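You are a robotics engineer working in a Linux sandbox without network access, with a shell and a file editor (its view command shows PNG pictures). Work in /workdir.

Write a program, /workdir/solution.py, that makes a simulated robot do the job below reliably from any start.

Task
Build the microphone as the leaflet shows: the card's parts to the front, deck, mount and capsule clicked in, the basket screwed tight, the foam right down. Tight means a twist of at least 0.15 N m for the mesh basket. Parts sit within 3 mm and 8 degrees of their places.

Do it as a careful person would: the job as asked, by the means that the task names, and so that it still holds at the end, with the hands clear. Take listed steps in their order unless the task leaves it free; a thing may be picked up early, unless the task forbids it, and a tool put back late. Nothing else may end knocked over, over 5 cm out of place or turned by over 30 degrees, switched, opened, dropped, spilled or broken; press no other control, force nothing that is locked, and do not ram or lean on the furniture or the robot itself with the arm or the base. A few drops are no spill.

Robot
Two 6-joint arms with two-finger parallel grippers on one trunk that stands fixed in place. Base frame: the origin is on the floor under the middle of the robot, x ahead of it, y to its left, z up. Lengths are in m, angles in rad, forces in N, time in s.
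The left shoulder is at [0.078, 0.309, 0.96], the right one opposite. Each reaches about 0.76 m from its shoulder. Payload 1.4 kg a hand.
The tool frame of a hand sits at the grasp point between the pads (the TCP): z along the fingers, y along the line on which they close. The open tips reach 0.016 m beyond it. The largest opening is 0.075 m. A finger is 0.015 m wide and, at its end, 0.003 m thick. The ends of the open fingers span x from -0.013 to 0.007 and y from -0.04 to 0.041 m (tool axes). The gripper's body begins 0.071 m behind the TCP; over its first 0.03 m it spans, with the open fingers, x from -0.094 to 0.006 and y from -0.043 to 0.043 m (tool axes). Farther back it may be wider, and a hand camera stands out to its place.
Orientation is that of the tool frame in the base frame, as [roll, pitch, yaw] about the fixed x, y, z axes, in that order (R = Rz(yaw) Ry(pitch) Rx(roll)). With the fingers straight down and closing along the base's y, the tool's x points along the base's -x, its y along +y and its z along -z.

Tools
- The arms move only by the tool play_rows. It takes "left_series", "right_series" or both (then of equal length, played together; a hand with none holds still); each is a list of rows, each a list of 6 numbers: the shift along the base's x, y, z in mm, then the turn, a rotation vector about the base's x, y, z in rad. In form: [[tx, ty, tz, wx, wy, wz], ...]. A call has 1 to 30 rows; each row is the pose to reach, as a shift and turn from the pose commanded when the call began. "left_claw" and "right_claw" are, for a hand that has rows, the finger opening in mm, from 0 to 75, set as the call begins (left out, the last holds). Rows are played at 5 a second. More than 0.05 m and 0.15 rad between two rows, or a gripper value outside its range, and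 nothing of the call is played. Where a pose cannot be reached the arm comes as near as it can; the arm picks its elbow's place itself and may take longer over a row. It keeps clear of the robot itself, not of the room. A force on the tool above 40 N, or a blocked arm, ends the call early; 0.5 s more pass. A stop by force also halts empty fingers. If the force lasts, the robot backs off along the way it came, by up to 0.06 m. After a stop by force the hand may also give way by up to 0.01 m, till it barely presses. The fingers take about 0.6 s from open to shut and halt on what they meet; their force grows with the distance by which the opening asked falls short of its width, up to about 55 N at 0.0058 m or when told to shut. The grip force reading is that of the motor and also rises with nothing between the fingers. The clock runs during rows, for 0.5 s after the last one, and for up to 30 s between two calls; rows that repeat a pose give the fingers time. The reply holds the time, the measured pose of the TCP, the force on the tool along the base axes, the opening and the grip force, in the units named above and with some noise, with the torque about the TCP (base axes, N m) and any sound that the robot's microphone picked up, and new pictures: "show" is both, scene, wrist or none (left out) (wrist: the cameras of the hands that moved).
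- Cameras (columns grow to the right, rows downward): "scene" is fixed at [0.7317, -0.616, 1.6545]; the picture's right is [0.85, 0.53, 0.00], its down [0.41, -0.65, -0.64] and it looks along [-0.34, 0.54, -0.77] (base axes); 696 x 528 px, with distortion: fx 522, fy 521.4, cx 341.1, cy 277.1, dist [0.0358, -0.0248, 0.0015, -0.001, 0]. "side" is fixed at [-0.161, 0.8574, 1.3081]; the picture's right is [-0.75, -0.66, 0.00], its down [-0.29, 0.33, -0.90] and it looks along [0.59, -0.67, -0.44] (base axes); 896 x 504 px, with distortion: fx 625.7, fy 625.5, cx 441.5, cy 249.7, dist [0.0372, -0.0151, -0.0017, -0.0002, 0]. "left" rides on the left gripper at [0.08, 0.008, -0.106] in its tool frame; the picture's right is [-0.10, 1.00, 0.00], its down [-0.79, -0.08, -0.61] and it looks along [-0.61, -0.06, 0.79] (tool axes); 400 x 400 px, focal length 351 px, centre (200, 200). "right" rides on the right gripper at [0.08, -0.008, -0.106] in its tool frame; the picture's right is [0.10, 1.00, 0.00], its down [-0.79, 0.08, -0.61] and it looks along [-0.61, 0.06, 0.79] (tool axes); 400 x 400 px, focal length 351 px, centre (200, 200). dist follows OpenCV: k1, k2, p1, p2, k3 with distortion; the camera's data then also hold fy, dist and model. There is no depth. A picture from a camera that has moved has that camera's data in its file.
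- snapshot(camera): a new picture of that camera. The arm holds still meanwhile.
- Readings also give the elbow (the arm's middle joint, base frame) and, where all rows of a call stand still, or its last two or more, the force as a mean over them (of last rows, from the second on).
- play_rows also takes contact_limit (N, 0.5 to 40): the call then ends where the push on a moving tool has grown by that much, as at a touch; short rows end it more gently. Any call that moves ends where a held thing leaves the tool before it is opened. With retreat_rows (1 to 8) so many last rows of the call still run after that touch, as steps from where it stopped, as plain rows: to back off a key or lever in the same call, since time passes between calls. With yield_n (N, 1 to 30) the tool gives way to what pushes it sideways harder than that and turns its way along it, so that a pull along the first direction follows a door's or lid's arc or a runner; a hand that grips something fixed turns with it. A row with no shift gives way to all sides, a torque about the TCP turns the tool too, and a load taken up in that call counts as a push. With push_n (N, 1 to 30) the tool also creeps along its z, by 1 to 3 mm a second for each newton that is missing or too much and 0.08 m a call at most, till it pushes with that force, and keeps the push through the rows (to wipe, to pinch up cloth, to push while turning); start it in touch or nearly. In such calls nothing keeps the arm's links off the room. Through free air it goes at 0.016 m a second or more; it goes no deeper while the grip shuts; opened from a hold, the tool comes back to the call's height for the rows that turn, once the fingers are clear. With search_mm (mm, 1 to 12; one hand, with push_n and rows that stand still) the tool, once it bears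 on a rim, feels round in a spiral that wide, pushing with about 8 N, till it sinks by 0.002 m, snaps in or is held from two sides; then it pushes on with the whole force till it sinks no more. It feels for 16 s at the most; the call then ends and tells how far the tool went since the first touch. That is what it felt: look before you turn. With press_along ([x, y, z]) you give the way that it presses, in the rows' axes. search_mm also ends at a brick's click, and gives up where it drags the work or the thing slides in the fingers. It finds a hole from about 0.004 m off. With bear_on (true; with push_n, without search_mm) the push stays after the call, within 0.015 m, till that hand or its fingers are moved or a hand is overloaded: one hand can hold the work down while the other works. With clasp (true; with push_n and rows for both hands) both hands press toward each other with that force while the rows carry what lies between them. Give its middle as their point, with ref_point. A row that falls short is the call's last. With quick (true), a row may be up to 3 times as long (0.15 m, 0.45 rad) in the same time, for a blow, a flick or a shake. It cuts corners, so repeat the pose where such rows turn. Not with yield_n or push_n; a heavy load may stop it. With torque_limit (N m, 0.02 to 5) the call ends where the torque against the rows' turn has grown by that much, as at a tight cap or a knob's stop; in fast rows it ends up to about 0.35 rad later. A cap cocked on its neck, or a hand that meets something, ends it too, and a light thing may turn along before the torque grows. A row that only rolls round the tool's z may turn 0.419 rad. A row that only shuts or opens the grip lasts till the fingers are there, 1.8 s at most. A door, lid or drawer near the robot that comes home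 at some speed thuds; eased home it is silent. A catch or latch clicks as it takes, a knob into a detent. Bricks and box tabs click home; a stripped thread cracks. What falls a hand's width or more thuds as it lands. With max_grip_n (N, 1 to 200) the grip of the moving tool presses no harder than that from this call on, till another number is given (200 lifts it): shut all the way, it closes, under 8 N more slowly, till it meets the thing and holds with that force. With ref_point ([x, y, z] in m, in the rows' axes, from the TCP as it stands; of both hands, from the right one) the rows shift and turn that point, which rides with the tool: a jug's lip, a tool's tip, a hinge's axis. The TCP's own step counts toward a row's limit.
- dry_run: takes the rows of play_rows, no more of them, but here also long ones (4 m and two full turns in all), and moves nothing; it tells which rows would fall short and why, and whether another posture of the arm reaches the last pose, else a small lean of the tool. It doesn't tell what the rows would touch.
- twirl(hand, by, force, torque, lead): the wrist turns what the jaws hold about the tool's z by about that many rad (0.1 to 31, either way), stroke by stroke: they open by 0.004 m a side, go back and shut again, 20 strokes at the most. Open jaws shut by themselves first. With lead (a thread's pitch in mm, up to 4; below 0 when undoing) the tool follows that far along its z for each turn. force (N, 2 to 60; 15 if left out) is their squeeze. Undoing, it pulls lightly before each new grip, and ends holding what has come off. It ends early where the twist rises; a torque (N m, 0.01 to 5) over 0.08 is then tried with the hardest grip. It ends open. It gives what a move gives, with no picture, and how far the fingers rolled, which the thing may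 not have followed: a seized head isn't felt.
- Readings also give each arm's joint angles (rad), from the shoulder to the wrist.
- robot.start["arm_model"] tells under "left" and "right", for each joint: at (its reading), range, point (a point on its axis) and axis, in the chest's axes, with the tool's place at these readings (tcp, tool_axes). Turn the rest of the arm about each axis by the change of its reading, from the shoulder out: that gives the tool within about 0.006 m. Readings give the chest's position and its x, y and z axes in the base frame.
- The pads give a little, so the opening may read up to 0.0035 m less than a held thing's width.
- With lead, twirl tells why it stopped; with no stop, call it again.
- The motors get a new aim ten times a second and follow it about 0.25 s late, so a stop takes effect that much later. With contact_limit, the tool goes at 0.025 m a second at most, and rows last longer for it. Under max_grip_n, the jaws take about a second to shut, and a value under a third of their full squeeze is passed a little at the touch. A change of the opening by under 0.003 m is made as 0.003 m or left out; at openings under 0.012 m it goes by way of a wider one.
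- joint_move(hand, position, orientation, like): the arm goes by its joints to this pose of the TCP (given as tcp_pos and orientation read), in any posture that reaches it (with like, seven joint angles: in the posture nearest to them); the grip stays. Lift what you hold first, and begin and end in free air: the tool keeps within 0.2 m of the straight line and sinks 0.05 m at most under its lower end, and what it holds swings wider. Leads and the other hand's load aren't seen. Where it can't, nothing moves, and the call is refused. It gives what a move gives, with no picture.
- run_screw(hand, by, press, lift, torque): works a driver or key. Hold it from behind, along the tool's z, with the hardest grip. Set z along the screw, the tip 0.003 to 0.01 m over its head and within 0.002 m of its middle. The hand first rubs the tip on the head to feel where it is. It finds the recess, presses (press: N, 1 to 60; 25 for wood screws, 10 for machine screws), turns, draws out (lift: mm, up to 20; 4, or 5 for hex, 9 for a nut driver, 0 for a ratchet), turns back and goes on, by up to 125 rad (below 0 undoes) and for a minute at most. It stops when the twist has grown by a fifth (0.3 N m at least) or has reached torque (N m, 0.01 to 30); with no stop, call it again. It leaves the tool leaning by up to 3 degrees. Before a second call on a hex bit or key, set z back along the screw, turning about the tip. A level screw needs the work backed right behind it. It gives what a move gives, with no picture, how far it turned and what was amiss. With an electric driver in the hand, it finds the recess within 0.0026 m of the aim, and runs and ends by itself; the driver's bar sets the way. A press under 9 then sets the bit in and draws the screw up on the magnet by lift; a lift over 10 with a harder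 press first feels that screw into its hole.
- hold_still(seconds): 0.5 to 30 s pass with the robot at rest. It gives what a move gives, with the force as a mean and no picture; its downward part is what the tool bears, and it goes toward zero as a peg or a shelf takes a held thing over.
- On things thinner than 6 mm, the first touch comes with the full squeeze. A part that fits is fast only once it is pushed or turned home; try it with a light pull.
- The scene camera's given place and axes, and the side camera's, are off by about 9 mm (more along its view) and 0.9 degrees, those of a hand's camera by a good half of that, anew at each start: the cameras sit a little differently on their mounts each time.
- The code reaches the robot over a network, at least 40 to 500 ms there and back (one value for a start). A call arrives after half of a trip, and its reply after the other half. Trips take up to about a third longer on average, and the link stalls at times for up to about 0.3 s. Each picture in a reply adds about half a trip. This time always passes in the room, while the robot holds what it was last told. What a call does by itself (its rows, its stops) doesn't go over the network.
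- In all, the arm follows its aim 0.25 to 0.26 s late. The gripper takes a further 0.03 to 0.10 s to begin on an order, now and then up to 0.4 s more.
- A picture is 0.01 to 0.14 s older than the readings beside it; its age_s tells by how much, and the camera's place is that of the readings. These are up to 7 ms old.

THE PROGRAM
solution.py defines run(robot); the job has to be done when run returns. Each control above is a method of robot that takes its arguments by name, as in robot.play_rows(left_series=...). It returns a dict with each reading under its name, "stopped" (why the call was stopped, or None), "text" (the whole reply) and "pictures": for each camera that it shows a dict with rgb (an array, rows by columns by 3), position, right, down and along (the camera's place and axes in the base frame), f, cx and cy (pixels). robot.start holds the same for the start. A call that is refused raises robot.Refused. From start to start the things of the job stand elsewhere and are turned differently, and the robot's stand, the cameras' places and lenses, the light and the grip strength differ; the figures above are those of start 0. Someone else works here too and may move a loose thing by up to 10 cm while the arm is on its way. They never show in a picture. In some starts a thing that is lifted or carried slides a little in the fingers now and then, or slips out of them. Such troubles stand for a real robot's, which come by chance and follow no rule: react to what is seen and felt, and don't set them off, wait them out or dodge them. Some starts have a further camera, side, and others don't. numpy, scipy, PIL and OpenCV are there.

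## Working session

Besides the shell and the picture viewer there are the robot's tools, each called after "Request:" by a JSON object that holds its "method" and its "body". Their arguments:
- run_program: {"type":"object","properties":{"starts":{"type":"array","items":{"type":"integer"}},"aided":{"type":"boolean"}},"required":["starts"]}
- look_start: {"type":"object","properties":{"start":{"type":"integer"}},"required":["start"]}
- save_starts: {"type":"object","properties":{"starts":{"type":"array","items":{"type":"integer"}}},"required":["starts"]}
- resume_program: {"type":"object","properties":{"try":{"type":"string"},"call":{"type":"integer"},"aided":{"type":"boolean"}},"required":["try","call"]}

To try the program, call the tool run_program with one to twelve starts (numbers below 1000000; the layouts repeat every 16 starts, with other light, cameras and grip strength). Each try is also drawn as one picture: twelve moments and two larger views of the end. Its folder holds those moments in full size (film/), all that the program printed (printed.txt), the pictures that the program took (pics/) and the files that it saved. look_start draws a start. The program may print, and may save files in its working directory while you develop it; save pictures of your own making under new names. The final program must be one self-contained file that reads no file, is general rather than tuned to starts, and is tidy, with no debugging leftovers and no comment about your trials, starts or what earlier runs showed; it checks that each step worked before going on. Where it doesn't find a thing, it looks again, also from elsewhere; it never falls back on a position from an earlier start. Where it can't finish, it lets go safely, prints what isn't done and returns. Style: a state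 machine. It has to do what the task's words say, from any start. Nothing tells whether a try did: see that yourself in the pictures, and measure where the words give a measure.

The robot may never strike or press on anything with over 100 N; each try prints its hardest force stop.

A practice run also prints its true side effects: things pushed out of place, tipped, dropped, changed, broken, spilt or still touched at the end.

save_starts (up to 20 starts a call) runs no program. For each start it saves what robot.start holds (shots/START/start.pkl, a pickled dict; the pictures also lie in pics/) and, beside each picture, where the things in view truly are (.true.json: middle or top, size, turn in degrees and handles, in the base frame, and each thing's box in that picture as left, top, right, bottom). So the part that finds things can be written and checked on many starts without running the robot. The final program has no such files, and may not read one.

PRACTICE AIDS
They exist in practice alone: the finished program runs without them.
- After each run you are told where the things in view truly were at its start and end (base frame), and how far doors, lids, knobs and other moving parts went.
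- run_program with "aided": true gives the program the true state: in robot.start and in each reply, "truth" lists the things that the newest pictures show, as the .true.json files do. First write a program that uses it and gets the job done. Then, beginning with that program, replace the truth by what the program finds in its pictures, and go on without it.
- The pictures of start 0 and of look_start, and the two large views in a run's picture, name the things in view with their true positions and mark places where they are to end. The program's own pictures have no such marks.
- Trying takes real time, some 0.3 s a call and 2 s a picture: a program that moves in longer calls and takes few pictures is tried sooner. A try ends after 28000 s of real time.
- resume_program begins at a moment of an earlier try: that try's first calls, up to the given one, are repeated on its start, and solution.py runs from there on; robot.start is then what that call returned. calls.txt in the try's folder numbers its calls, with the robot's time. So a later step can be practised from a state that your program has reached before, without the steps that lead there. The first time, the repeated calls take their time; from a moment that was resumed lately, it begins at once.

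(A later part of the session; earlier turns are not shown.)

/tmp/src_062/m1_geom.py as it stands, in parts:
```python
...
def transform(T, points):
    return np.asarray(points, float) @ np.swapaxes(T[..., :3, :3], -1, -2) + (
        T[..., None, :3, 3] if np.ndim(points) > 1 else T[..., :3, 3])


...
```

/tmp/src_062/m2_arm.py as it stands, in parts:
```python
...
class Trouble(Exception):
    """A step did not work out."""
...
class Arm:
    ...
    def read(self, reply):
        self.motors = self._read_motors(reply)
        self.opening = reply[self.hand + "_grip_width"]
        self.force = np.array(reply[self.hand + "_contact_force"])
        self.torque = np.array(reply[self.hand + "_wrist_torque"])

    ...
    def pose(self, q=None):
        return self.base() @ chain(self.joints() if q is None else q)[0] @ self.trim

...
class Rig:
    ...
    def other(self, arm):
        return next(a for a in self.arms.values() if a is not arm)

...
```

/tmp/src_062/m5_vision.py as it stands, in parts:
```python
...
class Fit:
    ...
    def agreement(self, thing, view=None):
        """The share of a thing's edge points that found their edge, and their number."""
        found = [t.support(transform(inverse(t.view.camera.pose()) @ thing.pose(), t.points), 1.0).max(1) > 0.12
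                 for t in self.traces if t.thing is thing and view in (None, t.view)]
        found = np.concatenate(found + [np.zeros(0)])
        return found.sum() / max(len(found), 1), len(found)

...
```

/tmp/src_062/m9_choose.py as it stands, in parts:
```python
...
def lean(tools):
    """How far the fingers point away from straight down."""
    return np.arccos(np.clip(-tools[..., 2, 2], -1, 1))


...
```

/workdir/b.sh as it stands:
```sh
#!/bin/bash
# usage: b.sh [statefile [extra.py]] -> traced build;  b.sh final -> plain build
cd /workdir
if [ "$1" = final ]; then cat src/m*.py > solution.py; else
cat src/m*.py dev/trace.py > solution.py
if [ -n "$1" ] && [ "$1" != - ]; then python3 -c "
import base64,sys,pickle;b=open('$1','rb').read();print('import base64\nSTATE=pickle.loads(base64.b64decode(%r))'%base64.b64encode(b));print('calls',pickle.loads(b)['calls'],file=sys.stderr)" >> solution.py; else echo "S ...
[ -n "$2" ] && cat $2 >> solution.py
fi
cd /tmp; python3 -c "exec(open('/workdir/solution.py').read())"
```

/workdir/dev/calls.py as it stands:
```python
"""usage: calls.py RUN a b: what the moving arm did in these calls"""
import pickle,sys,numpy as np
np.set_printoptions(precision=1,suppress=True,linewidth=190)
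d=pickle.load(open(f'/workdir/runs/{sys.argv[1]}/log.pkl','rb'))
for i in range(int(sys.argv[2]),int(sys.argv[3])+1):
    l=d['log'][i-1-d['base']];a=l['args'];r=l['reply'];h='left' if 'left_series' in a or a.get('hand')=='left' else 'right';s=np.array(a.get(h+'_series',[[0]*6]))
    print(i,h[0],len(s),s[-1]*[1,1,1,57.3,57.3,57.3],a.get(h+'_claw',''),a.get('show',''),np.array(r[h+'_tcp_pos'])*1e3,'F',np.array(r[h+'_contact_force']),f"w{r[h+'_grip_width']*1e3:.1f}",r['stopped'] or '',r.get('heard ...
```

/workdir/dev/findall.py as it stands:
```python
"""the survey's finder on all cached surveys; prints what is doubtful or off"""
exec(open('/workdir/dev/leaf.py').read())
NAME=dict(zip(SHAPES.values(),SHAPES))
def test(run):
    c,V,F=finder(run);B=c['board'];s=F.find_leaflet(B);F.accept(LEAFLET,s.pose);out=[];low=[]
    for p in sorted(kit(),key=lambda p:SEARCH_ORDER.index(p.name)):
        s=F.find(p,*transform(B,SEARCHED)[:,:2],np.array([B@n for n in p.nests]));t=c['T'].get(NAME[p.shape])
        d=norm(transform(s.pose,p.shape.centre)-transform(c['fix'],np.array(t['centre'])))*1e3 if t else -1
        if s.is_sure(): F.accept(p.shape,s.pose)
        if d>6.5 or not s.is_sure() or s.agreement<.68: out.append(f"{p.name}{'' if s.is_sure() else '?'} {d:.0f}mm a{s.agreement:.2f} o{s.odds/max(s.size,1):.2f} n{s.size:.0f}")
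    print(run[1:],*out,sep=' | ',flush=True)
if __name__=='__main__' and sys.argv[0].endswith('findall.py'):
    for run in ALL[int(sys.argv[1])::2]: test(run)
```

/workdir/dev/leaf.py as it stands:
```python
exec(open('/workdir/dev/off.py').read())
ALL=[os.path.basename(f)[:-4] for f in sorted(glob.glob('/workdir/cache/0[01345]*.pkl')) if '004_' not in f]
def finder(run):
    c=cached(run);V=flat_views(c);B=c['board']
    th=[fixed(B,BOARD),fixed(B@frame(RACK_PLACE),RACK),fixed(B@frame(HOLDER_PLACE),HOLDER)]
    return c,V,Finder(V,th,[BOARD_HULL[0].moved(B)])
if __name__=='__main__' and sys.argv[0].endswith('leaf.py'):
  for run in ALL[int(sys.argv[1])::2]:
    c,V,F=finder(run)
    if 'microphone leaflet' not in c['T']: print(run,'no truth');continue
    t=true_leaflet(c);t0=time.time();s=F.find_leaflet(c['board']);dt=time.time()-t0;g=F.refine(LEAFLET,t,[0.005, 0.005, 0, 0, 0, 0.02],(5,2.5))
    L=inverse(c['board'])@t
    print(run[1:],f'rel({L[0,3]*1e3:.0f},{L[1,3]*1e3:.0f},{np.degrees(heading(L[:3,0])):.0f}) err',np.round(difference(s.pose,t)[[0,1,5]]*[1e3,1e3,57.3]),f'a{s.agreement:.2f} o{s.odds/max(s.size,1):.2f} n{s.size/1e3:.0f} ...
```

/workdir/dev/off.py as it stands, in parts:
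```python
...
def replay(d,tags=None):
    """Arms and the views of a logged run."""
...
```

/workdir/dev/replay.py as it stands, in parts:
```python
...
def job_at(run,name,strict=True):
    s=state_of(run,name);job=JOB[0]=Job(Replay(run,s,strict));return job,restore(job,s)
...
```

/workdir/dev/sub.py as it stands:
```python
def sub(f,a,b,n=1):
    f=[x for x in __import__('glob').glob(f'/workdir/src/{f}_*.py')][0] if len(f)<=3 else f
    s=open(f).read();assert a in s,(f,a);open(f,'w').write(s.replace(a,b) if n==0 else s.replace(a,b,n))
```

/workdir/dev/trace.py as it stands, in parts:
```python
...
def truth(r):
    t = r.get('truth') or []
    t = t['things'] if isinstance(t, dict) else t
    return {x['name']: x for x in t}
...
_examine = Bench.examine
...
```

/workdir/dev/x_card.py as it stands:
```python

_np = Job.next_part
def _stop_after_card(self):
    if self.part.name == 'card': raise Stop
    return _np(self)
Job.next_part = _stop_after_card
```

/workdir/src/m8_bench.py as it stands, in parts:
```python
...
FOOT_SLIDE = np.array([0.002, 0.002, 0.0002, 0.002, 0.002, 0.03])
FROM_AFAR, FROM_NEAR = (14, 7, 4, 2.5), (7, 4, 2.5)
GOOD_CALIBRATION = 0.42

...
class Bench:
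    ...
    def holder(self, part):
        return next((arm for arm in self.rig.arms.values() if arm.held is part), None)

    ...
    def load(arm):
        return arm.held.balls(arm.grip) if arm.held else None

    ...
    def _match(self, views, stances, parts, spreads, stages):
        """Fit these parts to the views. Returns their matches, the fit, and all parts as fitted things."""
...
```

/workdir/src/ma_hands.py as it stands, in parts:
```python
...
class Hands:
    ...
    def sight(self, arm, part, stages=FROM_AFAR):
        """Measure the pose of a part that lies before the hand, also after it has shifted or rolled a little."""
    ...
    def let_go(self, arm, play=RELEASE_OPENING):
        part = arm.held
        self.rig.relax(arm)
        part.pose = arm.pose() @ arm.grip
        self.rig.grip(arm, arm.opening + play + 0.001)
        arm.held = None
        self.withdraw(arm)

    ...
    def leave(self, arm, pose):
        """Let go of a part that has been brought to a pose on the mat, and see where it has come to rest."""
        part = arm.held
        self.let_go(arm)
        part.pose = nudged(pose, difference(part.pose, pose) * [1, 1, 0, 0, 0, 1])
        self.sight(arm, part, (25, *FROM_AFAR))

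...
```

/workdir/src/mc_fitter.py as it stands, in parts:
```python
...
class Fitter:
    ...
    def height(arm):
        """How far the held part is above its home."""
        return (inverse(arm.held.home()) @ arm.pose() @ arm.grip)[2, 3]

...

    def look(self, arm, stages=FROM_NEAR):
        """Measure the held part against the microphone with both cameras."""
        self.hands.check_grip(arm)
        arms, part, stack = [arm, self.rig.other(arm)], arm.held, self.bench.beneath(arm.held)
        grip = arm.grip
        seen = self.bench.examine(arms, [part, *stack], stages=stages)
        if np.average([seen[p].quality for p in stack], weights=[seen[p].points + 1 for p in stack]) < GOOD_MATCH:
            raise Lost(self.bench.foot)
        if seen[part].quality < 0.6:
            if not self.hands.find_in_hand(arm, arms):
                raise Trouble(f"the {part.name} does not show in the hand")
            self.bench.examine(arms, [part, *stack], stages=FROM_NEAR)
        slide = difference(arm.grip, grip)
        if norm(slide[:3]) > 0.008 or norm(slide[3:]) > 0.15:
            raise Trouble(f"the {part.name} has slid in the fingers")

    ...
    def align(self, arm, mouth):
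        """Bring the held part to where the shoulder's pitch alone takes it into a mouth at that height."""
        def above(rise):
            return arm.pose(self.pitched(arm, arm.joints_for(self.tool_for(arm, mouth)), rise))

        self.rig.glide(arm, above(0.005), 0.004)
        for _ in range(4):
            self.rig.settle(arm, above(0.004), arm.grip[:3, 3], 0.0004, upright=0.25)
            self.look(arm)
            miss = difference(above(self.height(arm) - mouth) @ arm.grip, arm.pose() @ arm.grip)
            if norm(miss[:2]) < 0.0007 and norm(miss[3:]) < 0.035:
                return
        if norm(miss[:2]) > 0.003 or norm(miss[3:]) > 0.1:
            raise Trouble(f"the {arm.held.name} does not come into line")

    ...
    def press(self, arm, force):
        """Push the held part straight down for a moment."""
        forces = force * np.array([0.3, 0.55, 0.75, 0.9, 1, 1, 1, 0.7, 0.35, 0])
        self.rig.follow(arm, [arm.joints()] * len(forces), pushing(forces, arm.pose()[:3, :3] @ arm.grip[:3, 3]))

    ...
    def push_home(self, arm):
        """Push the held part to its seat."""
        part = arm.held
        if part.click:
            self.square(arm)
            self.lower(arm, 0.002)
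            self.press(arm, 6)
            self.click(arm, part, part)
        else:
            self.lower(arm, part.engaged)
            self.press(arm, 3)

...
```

```bash
cd /workdir && cat > dev/t51.py <<'E'
"""narrow against wide fits at the looks of all card insertions, from the logged readings"""
exec(open('/workdir/dev/replay.py').read())
DRAW[0]=False
for f in sorted(glob.glob('/workdir/runs/*/ex.pkl'))[int(sys.argv[1])::2]:
    run=f.split('/')[-2]
    if run<'048': continue
    try: E=[e for e in pickle.load(open(f,'rb')) if e['part']=='card' and len(e['views'])==2]
    except Exception: continue
    if len(E)<2 or not os.path.exists(f'/workdir/runs/{run}/log.pkl'): continue
    S=[s for s in sorted(glob.glob(f'/workdir/runs/{run}/c*_insert.state')) if int(os.path.basename(s)[1:5])<E[0]['call']]
    if not S: continue
    job,state=job_at(run,os.path.basename(S[-1])[1:5],False);b=job.bench;R=job.robot;card=b.parts[1];arm=b.holder(card);out=[]
    for k,e in enumerate(E[:2]):
        r=R.d['log'][e['call']-1-R.d['base']]['reply'];job.rig.reply=r;TRUE.update(truth(r))
        for a in job.rig.arms.values(): a.read(r)
        job.rig.photograph=lambda *a:r['pictures']
        arms=[arm,job.rig.other(arm)]
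        if k:
            views,stances=b.views(*arms);U=[u for s in stances.values() for u in s.unknowns];keep=[u.value.copy() for u in U]
            t=np.array(TRUE['circuit card']['centre'])-TRUE['microphone foot']['centre']
            for st in ((7,4,2.5),(25,14,7,4,2.5),(40,25,14,7,4,2.5)):
                for u,v in zip(U,keep): u.value=v.copy()
                m,fit,th=b._match(views,stances,[card,b.foot],{},st);F=th[b.foot].pose()
                err=F[:2,:2].T@(t-transform(th[card].pose(),CARD.centre)+F[:3,3])[:2]*1e3
                out.append('%4.1f %4.1f %.2f/%d'%(*err,*fit.agreement(th[b.foot],views[0])))
        else: _examine(b,arms,[card,b.foot])
    print(run[1:],arm.hand[0],f'lean{np.degrees(lean(arm.pose())):.0f}',*out,sep=' | ',flush=True)
E
export OMP_NUM_THREADS=1; (python3 dev/t51.py 0 > /tmp/o0.txt 2>&1 & python3 dev/t51.py 1 > /tmp/o1.txt 2>&1; wait); sort /tmp/o0.txt /tmp/o1.txt | cut -c1-150
```

```text
48_start65 | l | lean90 |  0.4  0.5 0.97/119 |  0.5  0.5 0.97/119 |  0.5  0.5 0.97/119
48_start73 | r | lean80 | -0.3 -0.8 0.98/99 | -0.9 -0.3 0.99/97 | -0.9 -0.2 0.99/97
48_start76 | r | lean70 | -0.8 -0.1 0.96/76 | -0.8 -0.1 0.96/77 | -0.8 -0.1 0.96/77
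48_start77 | l | lean80 |  0.2  0.4 0.85/95 |  0.2  0.4 0.86/92 | -0.3  0.8 0.98/96
48_start79 | l | lean30 | -0.7  0.2 0.94/67 | -0.7  0.2 0.94/68 | -0.7  0.2 0.94/68
49_start65 | l | lean90 |  0.5  0.1 0.98/117 |  0.4  0.1 0.98/117 |  0.4  0.1 0.99/117
49_start66 | l | lean20 | -0.3 -0.1 0.94/178 | -0.3 -0.1 0.94/177 | -0.3 -0.1 0.94/179
49_start67 | l | lean20 |  0.3 -1.0 0.99/204 |  0.3 -1.0 0.99/204 |  0.4 -1.0 0.98/203
49_start68 | l | lean40 |  0.0 -1.0 0.87/53 | -0.0 -0.9 0.87/52 | -0.0 -0.9 0.87/52
49_start71 | l | lean81 | -0.2  0.2 0.96/90 | -0.2  0.2 0.96/90 | -0.2  0.2 0.96/90
49_start74 | r | lean71 |  0.3 -0.2 0.99/119 |  0.3 -0.2 0.99/119 |  0.3 -0.2 0.99/119
50_start69 | l | lean90 |  0.4  0.0 0.84/75 |  0.4  0.0 0.87/75 |  0.4  0.0 0.88/75
50_start70 | l | lean20 |  0.2 -1.0 0.86/166 |  0.2 -1.0 0.86/167 |  0.2 -1.0 0.87/164
50_start71 | l | lean81 | -0.3  0.1 0.98/83 | -0.4  0.1 0.98/83 | -0.3  0.1 0.98/83
50_start72 | r | lean71 | -0.2  0.6 0.99/100 | -0.5  0.4 0.99/100 | -0.6  0.4 0.99/101
50_start75 | l | lean81 |  0.2 -0.0 0.94/72 |  0.2 -0.1 0.94/72 |  0.2 -0.1 0.94/72
50_start78 | l | lean81 |  0.7 -0.5 0.91/86 |  0.7 -0.5 0.91/86 |  0.7 -0.5 0.91/86
51_start72 | r | lean72 |  0.1  0.4 0.97/105 |  0.1  0.5 0.97/105 |  0.1  0.5 0.97/104
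51_start78 | r | lean81 | -0.0  0.5 0.95/88 | -0.0  0.6 0.94/88 | -0.1  0.7 0.98/87
51_start80 | r | lean70 |  0.8  0.9 1.00/104 |  0.9  1.0 1.00/102 |  0.8  0.9 1.00/103
51_start81 | l | lean91 |  0.9  0.4 0.90/116 |  0.9  0.4 0.90/116 |  0.9  0.4 0.88/116
51_start82 | l | lean21 |  0.6  0.4 0.92/214 |  0.6  0.4 0.92/213 |  0.6  0.4 0.92/212
51_start83 | l | lean30 |  0.6 -1.1 0.86/70 |  0.6 -1.1 0.84/75 |  0.7 -1.1 0.82/73
52_start87 | l | lean81 |  1.0  0.6 0.96/97 |  1.0  0.6 0.95/96 |  1.0  0.6 0.95/96
52_start89 | r | lean81 |  0.2  0.0 1.00/108 | -0.1  0.1 1.00/108 | -0.1  0.1 1.00/107
52_start92 | r | lean70 |  0.3  0.4 0.97/118 |  0.3  0.4 0.97/119 |  0.3  0.4 0.97/119
52_start93 | l | lean81 |  0.4  0.7 0.96/72 |  0.5  0.8 0.96/72 |  0.5  0.8 0.96/72
52_start95 | l | lean30 |  0.3  0.7 0.96/68 |  0.3  0.7 0.96/67 |  0.3  0.7 0.95/66
52_start97 | l | lean79 | -0.0  0.3 0.91/34 | -0.0  0.3 0.91/34 | -0.0  0.3 0.91/34
53_start108 | r | lean71 | -0.6  0.2 1.00/90 | -0.6  0.3 1.00/90 | -0.6  0.2 1.00/91
53_start98 | r | lean69 |  0.4  0.3 0.89/95 |  0.4  0.4 0.91/94 |  0.4  0.4 0.90/94
62_start104 | r | lean71 | -0.8  0.3 1.00/126 | -0.8  0.3 1.00/126 | -0.8  0.3 1.00/126
62_start107 | l | lean80 |  0.2  0.3 0.97/97 |  0.2  0.2 0.97/94 |  0.2  0.2 0.97/94
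62_start109 | l | lean80 |  1.1  0.1 0.97/129 |  1.1  0.2 0.98/130 |  1.1  0.2 0.98/130
62_start110 | r | lean60 |  0.7  7.3 0.98/90 |  0.2  6.6 0.99/90 |  0.2  6.6 0.99/90
62_start111 | l | lean31 |  0.2  0.1 0.93/75 |  0.3  0.1 0.93/75 |  0.2  0.1 0.95/75
62_start112 | r | lean72 | -0.1  0.9 1.00/109 | -0.2  0.9 1.00/112 | -0.2  0.8 1.00/112
63_start110 | l | lean79 | -8.0 -0.4 0.06/53 |  0.3  0.1 1.00/46 |  0.3  0.1 1.00/46
```

```bash
cd /workdir && cat > /tmp/e.py <<'E'
exec(open('dev/sub.py').read())
sub('m8','''FROM_AFAR, FROM_NEAR = (14, 7, 4, 2.5), (7, 4, 2.5)
''','''FROM_WIDE, FROM_AFAR, FROM_NEAR = (40, 25, 14, 7, 4, 2.5), (14, 7, 4, 2.5), (7, 4, 2.5)
''')
sub('ma','''self.sight(arm, part, (25, *FROM_AFAR))''','''self.sight(arm, part, FROM_WIDE[1:])''')
sub('mc','''    def look(self, arm, stages=FROM_NEAR):
''','''    def look(self, arm, stages):
''')
sub('mc','''            self.look(arm)
''','''            self.look(arm, FROM_WIDE if arm.held.shape is CARD else FROM_NEAR)
''')
sub('mc','''            if part.click:
                self.press(arm, 3)
        self.hands.let_go(arm)
''','''            if part.click:
                self.press(arm, 3)
        if self.height(arm) > max(part.mouths[0] - 0.006, part.engaged + 0.008):
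            raise Trouble(f"the {part.name} sticks at the mouth of its guides")
        self.hands.let_go(arm)
''')
E
python3 /tmp/e.py; python3 dev/calls.py 063_start110 68 88 | cut -c1-130; python3 dev/calls.py 062_start110 68 78 | cut -c1-130; grep -n "def settle" -A32 src/m2_arm.py
python3 - <<'E'
import glob,re,collections
R=collections.defaultdict(list)
for f in sorted(glob.glob('/workdir/runs/0[456]*/trace.txt')):
    if f.split('/')[-2]<'048': continue
    part=None;h=None
    for l in open(f):
        m=re.match(r'\d+ ([A-Z_]+) (\w+) t',l)
        if m:
            if part and h is not None and m[1]=='CHECK': R[part].append(h)
            part=m[2] if m[1]=='INSERT' else None;h=None
        m=re.match(r'\d+ +(lower|press|sink) -?\d+ h(-?[\d.]+)',l)
        if m: h=float(m[2])
for k,v in R.items(): print(k,len(v),sorted(v)[-6:])
E
```

```text
68 r 14 [-10.5 113.4 -55.    5.8 -18.5  39.3]   [354.1  44.5 870.4] F [-0.5  1.6 -0.1] w50.0  
69 r 1 [0. 0. 0. 0. 0. 0.]  wrist [354.   44.5 870.4] F [0.9 0.7 0.7] w50.0  
70 r 1 [0. 0. 0. 0. 0. 0.] 50.0  [353.9  44.4 870.3] F [0.3 2.3 1.3] w50.0  
71 r 8 [  6.4   3.6 -31.4  -0.1   0.2  -0.5]   [359.2  46.9 839.7] F [ 0.5  0.4 -0.1] w50.0  
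72 r 4 [ 0.5  0.2 -1.9  0.1  0.2  0.1]   [357.9  46.1 834.5] F [-1.8 -2.9 -0.1] w50.0  
73 r 4 [-0.2 -0.4  0.4  0.1  0.2 -0.8]   [357.9  46.2 834.7] F [-0.5 -0.3  0.1] w50.0  
74 r 4 [-0.2  0.1  0.2 -0.2 -0.2  0.4]   [357.4  46.5 834.7] F [0.  0.  0.3] w50.0  
75 r 9 [  3.    2.6 -15.1  -0.   -0.3   0.2]   [360.7  49.5 820.2] F [ 1.1  1.3 -0.5] w50.0  
76 r 4 [ 0.  -0.2 -0.7  0.1 -0.   0. ]   [361.3  48.8 820. ] F [0.6 1.8 0.5] w50.0  
77 r 4 [-0.1  0.   0.  -0.  -0.   0. ]   [361.2  48.7 819.9] F [1.1 2.2 0.3] w50.0  
78 r 1 [0. 0. 0. 0. 0. 0.]   [361.1  48.8 819.9] F [-0.4  1.1 -0.2] w50.0  
79 r 4 [-1.   0.3 -1.1 -0.1  0.1  0.1]   [359.2  48.  813.7] F [-1.8 -1.4 -1.6] w50.0  
80 r 4 [ 0.1  0.1 -0.1 -0.   0.   0. ]   [359.8  47.5 814.3] F [ 0.6  0.  -0.5] w50.0  
81 r 4 [ 0.2 -0.1 -0.   0.3  0.2 -0.7]   [361.   49.3 820.3] F [-0.8  0.6  1.6] w50.0  
82 r 4 [-0.2  0.1  0.1 -0.2 -0.2  0.5]   [359.3  49.  816.3] F [0.6 0.3 0.1] w50.0  
83 r 4 [-0.2  0.1  0.  -0.2 -0.2  0.5]   [359.4  49.  817.2] F [1.6 1.3 1.1] w50.0  
84 r 4 [-0.1 -0.   0.1 -0.  -0.   0.1]   [361.7  49.9 823.9] F [0.  1.3 1.2] w50.0  
85 r 1 [0. 0. 0. 0. 0. 0.] 50.0  [361.6  49.8 823.8] F [0.3 1.3 1.3] w50.0  
86 r 10 [-5.8 -5.8 43.7  0.6 -0.3 -0.2]   [354.2  43.  861. ] F [1.6 3.  0. ] w50.0  
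87 l 4 [-1.  -0.2 -0.4  0.1 -0.3 -0.1]   [239.2 379.8 999.1] F [-0.3 -0.9  0.6] w75.1  
88 r 4 [-0.  -0.6 -1.6 -0.2  0.  -0.2]   [354.3  42.7 860.8] F [-1.5 -0.6  0.6] w50.0  
68 r 17 [-10.5 113.4 -55.    5.8 -18.5  39.3]   [354.2  45.2 872.1] F [2.1 3.3 2. ] w50.0  
69 r 1 [0. 0. 0. 0. 0. 0.]  wrist [354.2  45.1 872.1] F [2.5 2.5 0.7] w50.0  
70 r 1 [0. 0. 0. 0. 0. 0.] 50.0  [354.1  45.  871.9] F [1.5 3.3 0.9] w50.0  
71 r 8 [  5.8   4.  -31.4  -0.1   0.1  -0.5]   [356.   44.7 836. ] F [-0.4  0.2  0.2] w50.0  
72 r 4 [ 0.4  0.3 -1.9  0.  -0.1  0.1]   [357.   48.2 834.7] F [-1.9 -1.7 -0.2] w50.0  
73 r 8 [  2.7   2.3 -14.6  -0.    0.1  -0.1]   [360.7  49.7 821.2] F [-1.   0.   1.1] w50.0  
74 r 4 [ 0.2 -0.2 -0.8  0.1  0.2 -0.8]   [359.5  49.5 817.9] F [-1.3 -1.4  0.8] w50.0  
75 r 4 [ 0.1  0.4 -0.7 -0.1 -0.2  0.4]   [362.2  51.4 819.1] F [0.1 1.2 0.5] w50.0  
76 r 4 [-0.1  0.1  0.1 -0.  -0.1  0.2]   [360.5  49.6 818.1] F [0.3 0.1 0.5] w50.0  
77 r 1 [0. 0. 0. 0. 0. 0.] 0.0  [360.8  49.4 818.1] F [0.2 0.7 0.9] w31.3  
78 r 1 [0. 0. 0. 0. 0. 0.]   [360.6  49.6 818.1] F [-0.4 -0.4  0.2] w31.3  
210:    def settle(self, arm, goal, point=ORIGIN, tolerance=0.0005, tries=8, upright=0.7):
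211-        """Bring a point of the tool to its place by small steps of as few joints as will do. Returns how far off it stays."""
212-        weight, before, setbacks = np.array([1, 1, upright, 0.03, 0.03, 0.03]), np.inf, 0
213-        for _ in range(tries):
214-            error = difference(goal @ frame(point), arm.pose() @ frame(point)) * weight
215-            J = jacobian(arm.joints(), point) * weight[:, None]
216-            used = J * JOINT_SETS[:, None]
217-            steps = np.linalg.solve(np.swapaxes(used, 1, 2) @ used + 1e-5 * np.eye(6), (error @ used)[..., None])[..., 0]
218-            left = np.hypot(norm(steps @ J.T - error), norm(JOINT_SETS * norm(J.T) * JOINT_JERK))
219-            setbacks += error[2] < 0.002 and norm(error) > max(0.006, 0.8 * before)
220-            if norm(error) < max(tolerance, left.min()) or setbacks > 1:
221-                break
222-            before = norm(error)
223-            self.follow(arm, [arm.joints() + steps[left.argmin()]])
224-        return norm(difference(goal @ frame(point), arm.pose() @ frame(point))[:3])
225-
226-    def relax(self, arm):
227-        """Take the strain out of the joints."""
228-        arm.burden = 0.0
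229-        self.play(arm, np.linspace(arm.command, arm.motors, 5)[1:])
230-
231-    def grip(self, arm, opening, force=200, rows=1):
232-        options = {arm.hand + "_claw": float(np.clip(opening, 0, WIDE_OPEN) * 1e3), "max_grip_n": force}
233-        return self.play(arm, [arm.command] * rows, **options)
234-
235-    def photograph(self, *arms):
236-        """New pictures from these arms' cameras."""
237-        rows = {arm.hand + "_series": [[0.0] * 6] for arm in arms}
238-        return self.call("play_rows", show="wrist", **rows)["pictures"]
card 39 [58.8, 58.9, 59.6, 60.0, 61.9, 71.2]
tube 36 [1.6, 1.7, 1.7, 1.8, 1.9, 2.9]
deck 36 [1.4, 2.1, 2.1, 2.2, 3.2, 4.0]
mount 36 [5.3, 5.4, 5.5, 6.0, 6.6, 8.8]
capsule 36 [2.6, 2.9, 3.3, 4.5, 5.2, 5.3]
basket 35 [8.0, 8.1, 8.2, 8.5, 9.2, 9.2]
foam 33 [47.8, 47.9, 48.0, 49.3, 49.5, 49.9]
```

```bash
cd /workdir && ./b.sh runs/062_start110/c0079_set_down.state dev/x_card.py
export OMP_NUM_THREADS=1; nohup python3 dev/findall.py 1 > /tmp/fa1.txt 2>&1 &
```

```text
calls 79
```

Request:
{"method": "resume_program", "body": {"try": "062_start110", "call": 79, "aided": true}}

```text
start 110: the program ran to its end; ended at 625 s after 152 calls; force stops 0; side effects: none; picture: runs/064_start110/film.png
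truly, at the start (base frame, m): microphone foot middle [0.376, -0.085, 0.833], turned 110.0 degrees; circuit card middle [0.351, 0.038, 0.787], turned 129.0 degrees; body tube middle [0.454, 0.033, 0.809], turned -91.0 degrees; foam hood middle [0.339, -0.35, 0.801], turned 80.0 degrees; capsule deck middle [0.451, 0.118, 0.78], turned -91.0 degrees; capsule mount middle [0.366, 0.12, 0.783], turned -91.0 degrees; microphone capsule middle [0.359, -0.23, 0.794], turned -91.0 degrees; mesh basket middle [0.45, -0.212, 0.792], turned 111.0 degrees; microphone leaflet middle [0.416, 0.537, 0.893], turned -95.0 degrees; microphone kit board middle [0.407, -0.101, 0.779], turned -91.0 degrees; cassette deck dub button middle [0.595, -0.125, 0.826], slid to -0.0 (shut 0.0, open 0.002); cassette deck stop button middle [0.595, -0.085, 0.826], slid to -0.0 (shut 0.0, open 0.002); cassette deck input knob middle [0.61, -0.195, 0.831], turned to 162.0 degrees (shut 0.0, open 270.0); red test lead first plug middle [0.57, 0.466, 0.766], turned 180.0 degrees; cassette deck forward button middle [0.595, -0.045, 0.826], slid to -0.0 (shut 0.0, open 0.002); cassette deck play button middle [0.595, -0.005, 0.826], slid to -0.0 (shut 0.0, open 0.002)
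truly, at the end (base frame, m): microphone foot middle [0.372, -0.072, 0.833], turned 89.0 degrees; circuit card middle [0.378, -0.072, 0.856], turned 89.0 degrees; body tube middle [0.454, 0.033, 0.809], turned -91.0 degrees; foam hood middle [0.339, -0.35, 0.801], turned 80.0 degrees; capsule deck middle [0.451, 0.118, 0.78], turned -91.0 degrees; capsule mount middle [0.366, 0.12, 0.783], turned -91.0 degrees; microphone capsule middle [0.359, -0.23, 0.794], turned -91.0 degrees; mesh basket middle [0.45, -0.212, 0.792], turned 111.0 degrees; microphone kit board middle [0.407, -0.101, 0.779], turned -91.0 degrees; microphone leaflet middle [0.416, 0.537, 0.893], turned -95.0 degrees; cassette deck stop button middle [0.595, -0.085, 0.826], slid to -0.0 (shut 0.0, open 0.002); cassette deck forward button middle [0.595, -0.045, 0.826], slid to -0.0 (shut 0.0, open 0.002); cassette deck dub button middle [0.595, -0.125, 0.826], slid to -0.0 (shut 0.0, open 0.002); cassette deck play button middle [0.595, -0.005, 0.826], slid to -0.0 (shut 0.0, open 0.002); cassette deck rewind button middle [0.595, 0.035, 0.826], slid to -0.0 (shut 0.0, open 0.002); cassette deck input knob middle [0.61, -0.195, 0.831], turned to 162.0 degrees (shut 0.0, open 270.0)
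truly, parts that move: cassette deck dub button slides from 0 (shut) to 2 (open) mm: -0 at the start, -0 to -0 on the way, -0 at the end; cassette deck stop button slides from 0 (shut) to 2 (open) mm: -0 at the start, -0 to -0 on the way, -0 at the end; cassette deck input knob turns from 0 (shut) to 270 (open) degrees: 162 at the start, 162 to 162 on the way, 162 at the end; cassette deck forward button slides from 0 (shut) to 2 (open) mm: -0 at the start, -0 to -0 on the way, -0 at the end; cassette deck play button slides from 0 (shut) to 2 (open) mm: -0 at the start, -0 to -0 on the way, -0 at the end; cassette deck rewind button slides from 0 (shut) to 2 (open) mm: -0 at the start, -0 to -0 on the way, -0 at the end; cassette deck power switch turns from 0 (shut) to 50 (open) degrees: 0 at the start, 0 to 0 on the way, 0 at the end; battery drawer slides from 0 (shut) to 336 (open) mm: 0 at the start, 0 to 0 on the way, 0 at the end
push_home: the card is not where it was expected
push_home: the card is not where it was expected
```

```bash
cd /workdir; cut -c1-200 runs/064_start110/trace.txt; grep "|" /tmp/fa1.txt; wc -l /tmp/fa1.txt
```

```text
79 SET_DOWN card t214
81   ex  card 99/70/88 d[-0.  -0.1 -0.4  0.6 -0.2  0.5] 
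87   ex T card 96/89/99 d[   0.2  -60.9   -0.2    0.     0.  -180. ] 
87 CHOOSE card t236
87   move right cost10.4 w32 lean110 through=False goal=(array([ 426.7, -291.4,  787.2]), array([ 0. , -9.7, -2.4]))
87 TAKE card t236
90   ex T card 78/88/141 d[ 0.  -0.2 -0.1  0.1  0.  -0.1] 
97   taken w30.9/32.0 dev[ 0.   0.4 -0. ]
98 SET_DOWN card t260
101   ex  card 79/82/120 d[-1.4 -0.5  0.1 -0.7  0.4 -0.7] 
110   ex T card 82/92/141 d[ 0.2  0.4 -0.2 -0.   0.   0.1] 
110 CHOOSE card t285
110   move right cost8.4 w32 lean80 through=False goal=None
110 TAKE card t285
113   ex T card 96/97/136 d[ 0.1  0.3 -0.  -0.   0.  -0.2] 
119   taken w31.3/32.0 dev[ 0.   0.5 -0.3]
120 INSERT card t305
125   ex  card 98/77/206 90/80/459 d[-0.1  0.7 -0.1 -0.6 -0.2  0.9] off[ 3.   1.7 85.6][ 0.1 -0.3  1. ] TRUE xy[4. 3.] z139 yaw1 tilt0
133   ex  card 82/79/233 91/81/500 d[-1.6 -0.2 -0.6 -0.1  2.3 -0.5] off[-0.3 -0.3 79.2][1.8 0.1 0.3] TRUE xy[6. 0.] z131 yaw0 tilt1
141   ex  card 81/84/231 91/83/492 d[ 0.2  0.  -0.4  0.3  0.3  0.2] off[ 0.2 -0.8 78.4][-0.  -0.9 -0.4] TRUE xy[ 5. -1.] z130 yaw-1 tilt3
142     sink 68 h70.3
144     lower 57 h55.9
147 CHECK card t364
152   ex T card 38/60/55 85/86/608 d[ -0.1   0.5 -39.7  -0.5  -0.4   0.1] off[-0.5  0.4 16.3][-0.1  0.5 -0.1] TRUE xy[6. 0.] z54 yaw0 tilt0
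152 PUSH_HOME card t384
156   ex  card 30/56/115 89/95/254 d[ 0.4  0.3 -1.6  0.5  0.4  0.3] off[-0.2 -0.2 14.7][ 0.3 -0.   0.1] TRUE xy[6. 0.] z54 yaw0 tilt0
156 TROUBLE the card is not where it was expected
156 RECOVER card t396
158 LOCATE card t400
169   find card agr0.85 odds0.11 n3878 at[372.2 -72.3 856.3] up[ 0.1 -0.  10. ] err[-5.8 -0.3  0.3]
169 CHOOSE card t441
169 CHECK card t441
171   ex T card 41/61/59 89/85/540 d[-0.7 -0.6 13.5 -0.1 -0.1  0.7] off[-0.3  0.1 14.3][0.2 0.  0.5] TRUE xy[6. 0.] z54 yaw0 tilt0
171 PUSH_HOME card t448
174   ex  card 44/53/117 90/96/245 d[-0.5  0.5  0.4  0.5  1.7  0.3] off[-0.   0.5 14.8][ 1.9 -0.4  0.8] TRUE xy[6. 0.] z54 yaw0 tilt0
183 TROUBLE the card is not where it was expected
183 RECOVER card t474
185 LOCATE card t476
196   find card agr0.90 odds-0.26 n3477 at[372.1 -72.7 856.1] up[ 0.1  0.1 10. ] err[-5.9 -0.7  0.1]
217   find card agr0.96 odds-0.30 n672 at[372.  -72.7 855.9] up[ 0.1 -0.  10. ] err[-6.  -0.7 -0.1]
229   find card agr0.92 odds0.16 n8854 at[372.1 -72.5 855.8] up[ 0. -0. 10.] err[-5.9 -0.5 -0.2]
229 CHOOSE card t616
229 CHECK card t616
231   ex T card 59/72/49 97/90/536 d[-0.1 -0.1  0.3 -0.  -0.9 -0.7] off[ 0.  -0.5  0.7][-0.8 -0.  -0.1] TRUE xy[6. 0.] z54 yaw0 tilt0
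13 /tmp/fa1.txt
```

```bash
cd /workdir && python3 -c "
import cv2,numpy as np
ims=[cv2.imread(f'runs/064_start110/ex{n:04d}.jpg') for n in (152,171,174,231)]
ims=[cv2.resize(i,None,fx=.8,fy=.8,interpolation=cv2.INTER_AREA) for i in ims]
cv2.imwrite('/tmp/a.png',np.vstack([np.hstack(ims[:2]),np.hstack(ims[2:])]))"; grep -n "COLOURS = " -A22 src/m4_shapes.py; grep -n "^SHADE\|HALF_SHADE" src/m4_shapes.py;  grep -h -A1 "CHECK card" runs/0[456]*/trace.txt | grep " ex " | awk '{print $5}' | sort -n | tr '\n' ' '
```

```text
8:COLOURS = {
9-    "any": None,
10-    "mat": ((0, 0, 0.05, 0.01), (0.06, 0.07, 0.25, 0.03)),
11-    "wood": ((0.15, -0.37, 0.2, 0.12), (0.1, 0.12, 0.45, 0.1)),
12-    "table": ((0.39, -0.36, -0.05, 0.02), (0.11, 0.11, 0.32, 0.04)),
13-    "finger": ((0.1, -0.12, -0.8, 0.03), (0.12, 0.12, 0.4, 0.05)),
14-    "black": ((0.1, 0.01, -0.7, 0.04), (0.12, 0.08, 0.45, 0.07)),
15-    "hole": ((0.18, 0, -1.7, 0.22), (0.16, 0.1, 0.45, 0.12)),
16-    "green": ((-0.55, -0.53, -0.25, 0.04), (0.27, 0.15, 0.4, 0.06)),
17-    "blue": ((-0.44, 0.64, -0.27, 0.03), (0.2, 0.16, 0.38, 0.05)),
18-    "orange": ((0.57, -0.97, -0.1, 0.07), (0.14, 0.27, 0.35, 0.07)),
19-    "red": ((0.9, -0.07, -0.2, 0.02), (0.35, 0.1, 0.5, 0.04)),
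20-    "label": ((0.85, -0.08, 0, 0.11), (0.5, 0.12, 0.45, 0.07)),
21-    "brass": ((0.36, -0.8, -0.35, 0.1), (0.24, 0.4, 0.45, 0.09)),
22-    "steel": ((0.08, -0.07, -0.17, 0.12), (0.17, 0.11, 0.5, 0.09)),
23-    "mesh": ((0.09, -0.06, -0.38, 0.2), (0.18, 0.1, 0.5, 0.1)),
24-    "white": ((0, -0.1, 0.55, 0.18), (0.13, 0.1, 0.4, 0.09)),
25-    "paper": ((0.04, -0.14, 0.35, 0.04), (0.11, 0.1, 0.5, 0.07)),
26-    "slot": ((0.8, -1.15, -0.55, 0.3), (0.2, 0.3, 0.35, 0.08)),
27-    "yellow": ((0.19, -1.0, -0.2, 0.12), (0.14, 0.35, 0.4, 0.08)),
28-}
29-MATERIALS = list(COLOURS)
30-SHADE = np.float32([0.15, -0.11, -0.8])
30:SHADE = np.float32([0.15, -0.11, -0.8])
31:HALF_SHADE = np.array([0.955, 0.906, 0.869])
38/20/60 38/60/55 41/61/59 56/63/176 56/68/39 56/77/39 57/77/40 58/67/38 58/78/45 59/68/37 59/72/49 59/85/32 60/79/48 61/67/41 61/81/33 62/53/40 62/80/39 63/82/38 65/59/133 66/88/38 68/71/38 68/88/40 70/77/146 72/85/36 74/68/158 74/73/151 75/67/155 75/71/176 75/71/32 75/75/174 76/72/37 76/76/164 77/74/153 78/71/41 78/73/41 79/57/42 81/77/164 82/74/39 82/77/34 83/78/36 83/82/36 84/74/32 84/82/37 88/77/32 89/71/38 90/73/39 92/69/36 94/76/35 97/74/37 97/76/34 97/77/37 100/72/39 100/77/34 100/81/37 100/84/44 100/87/35 100/89/36 
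```

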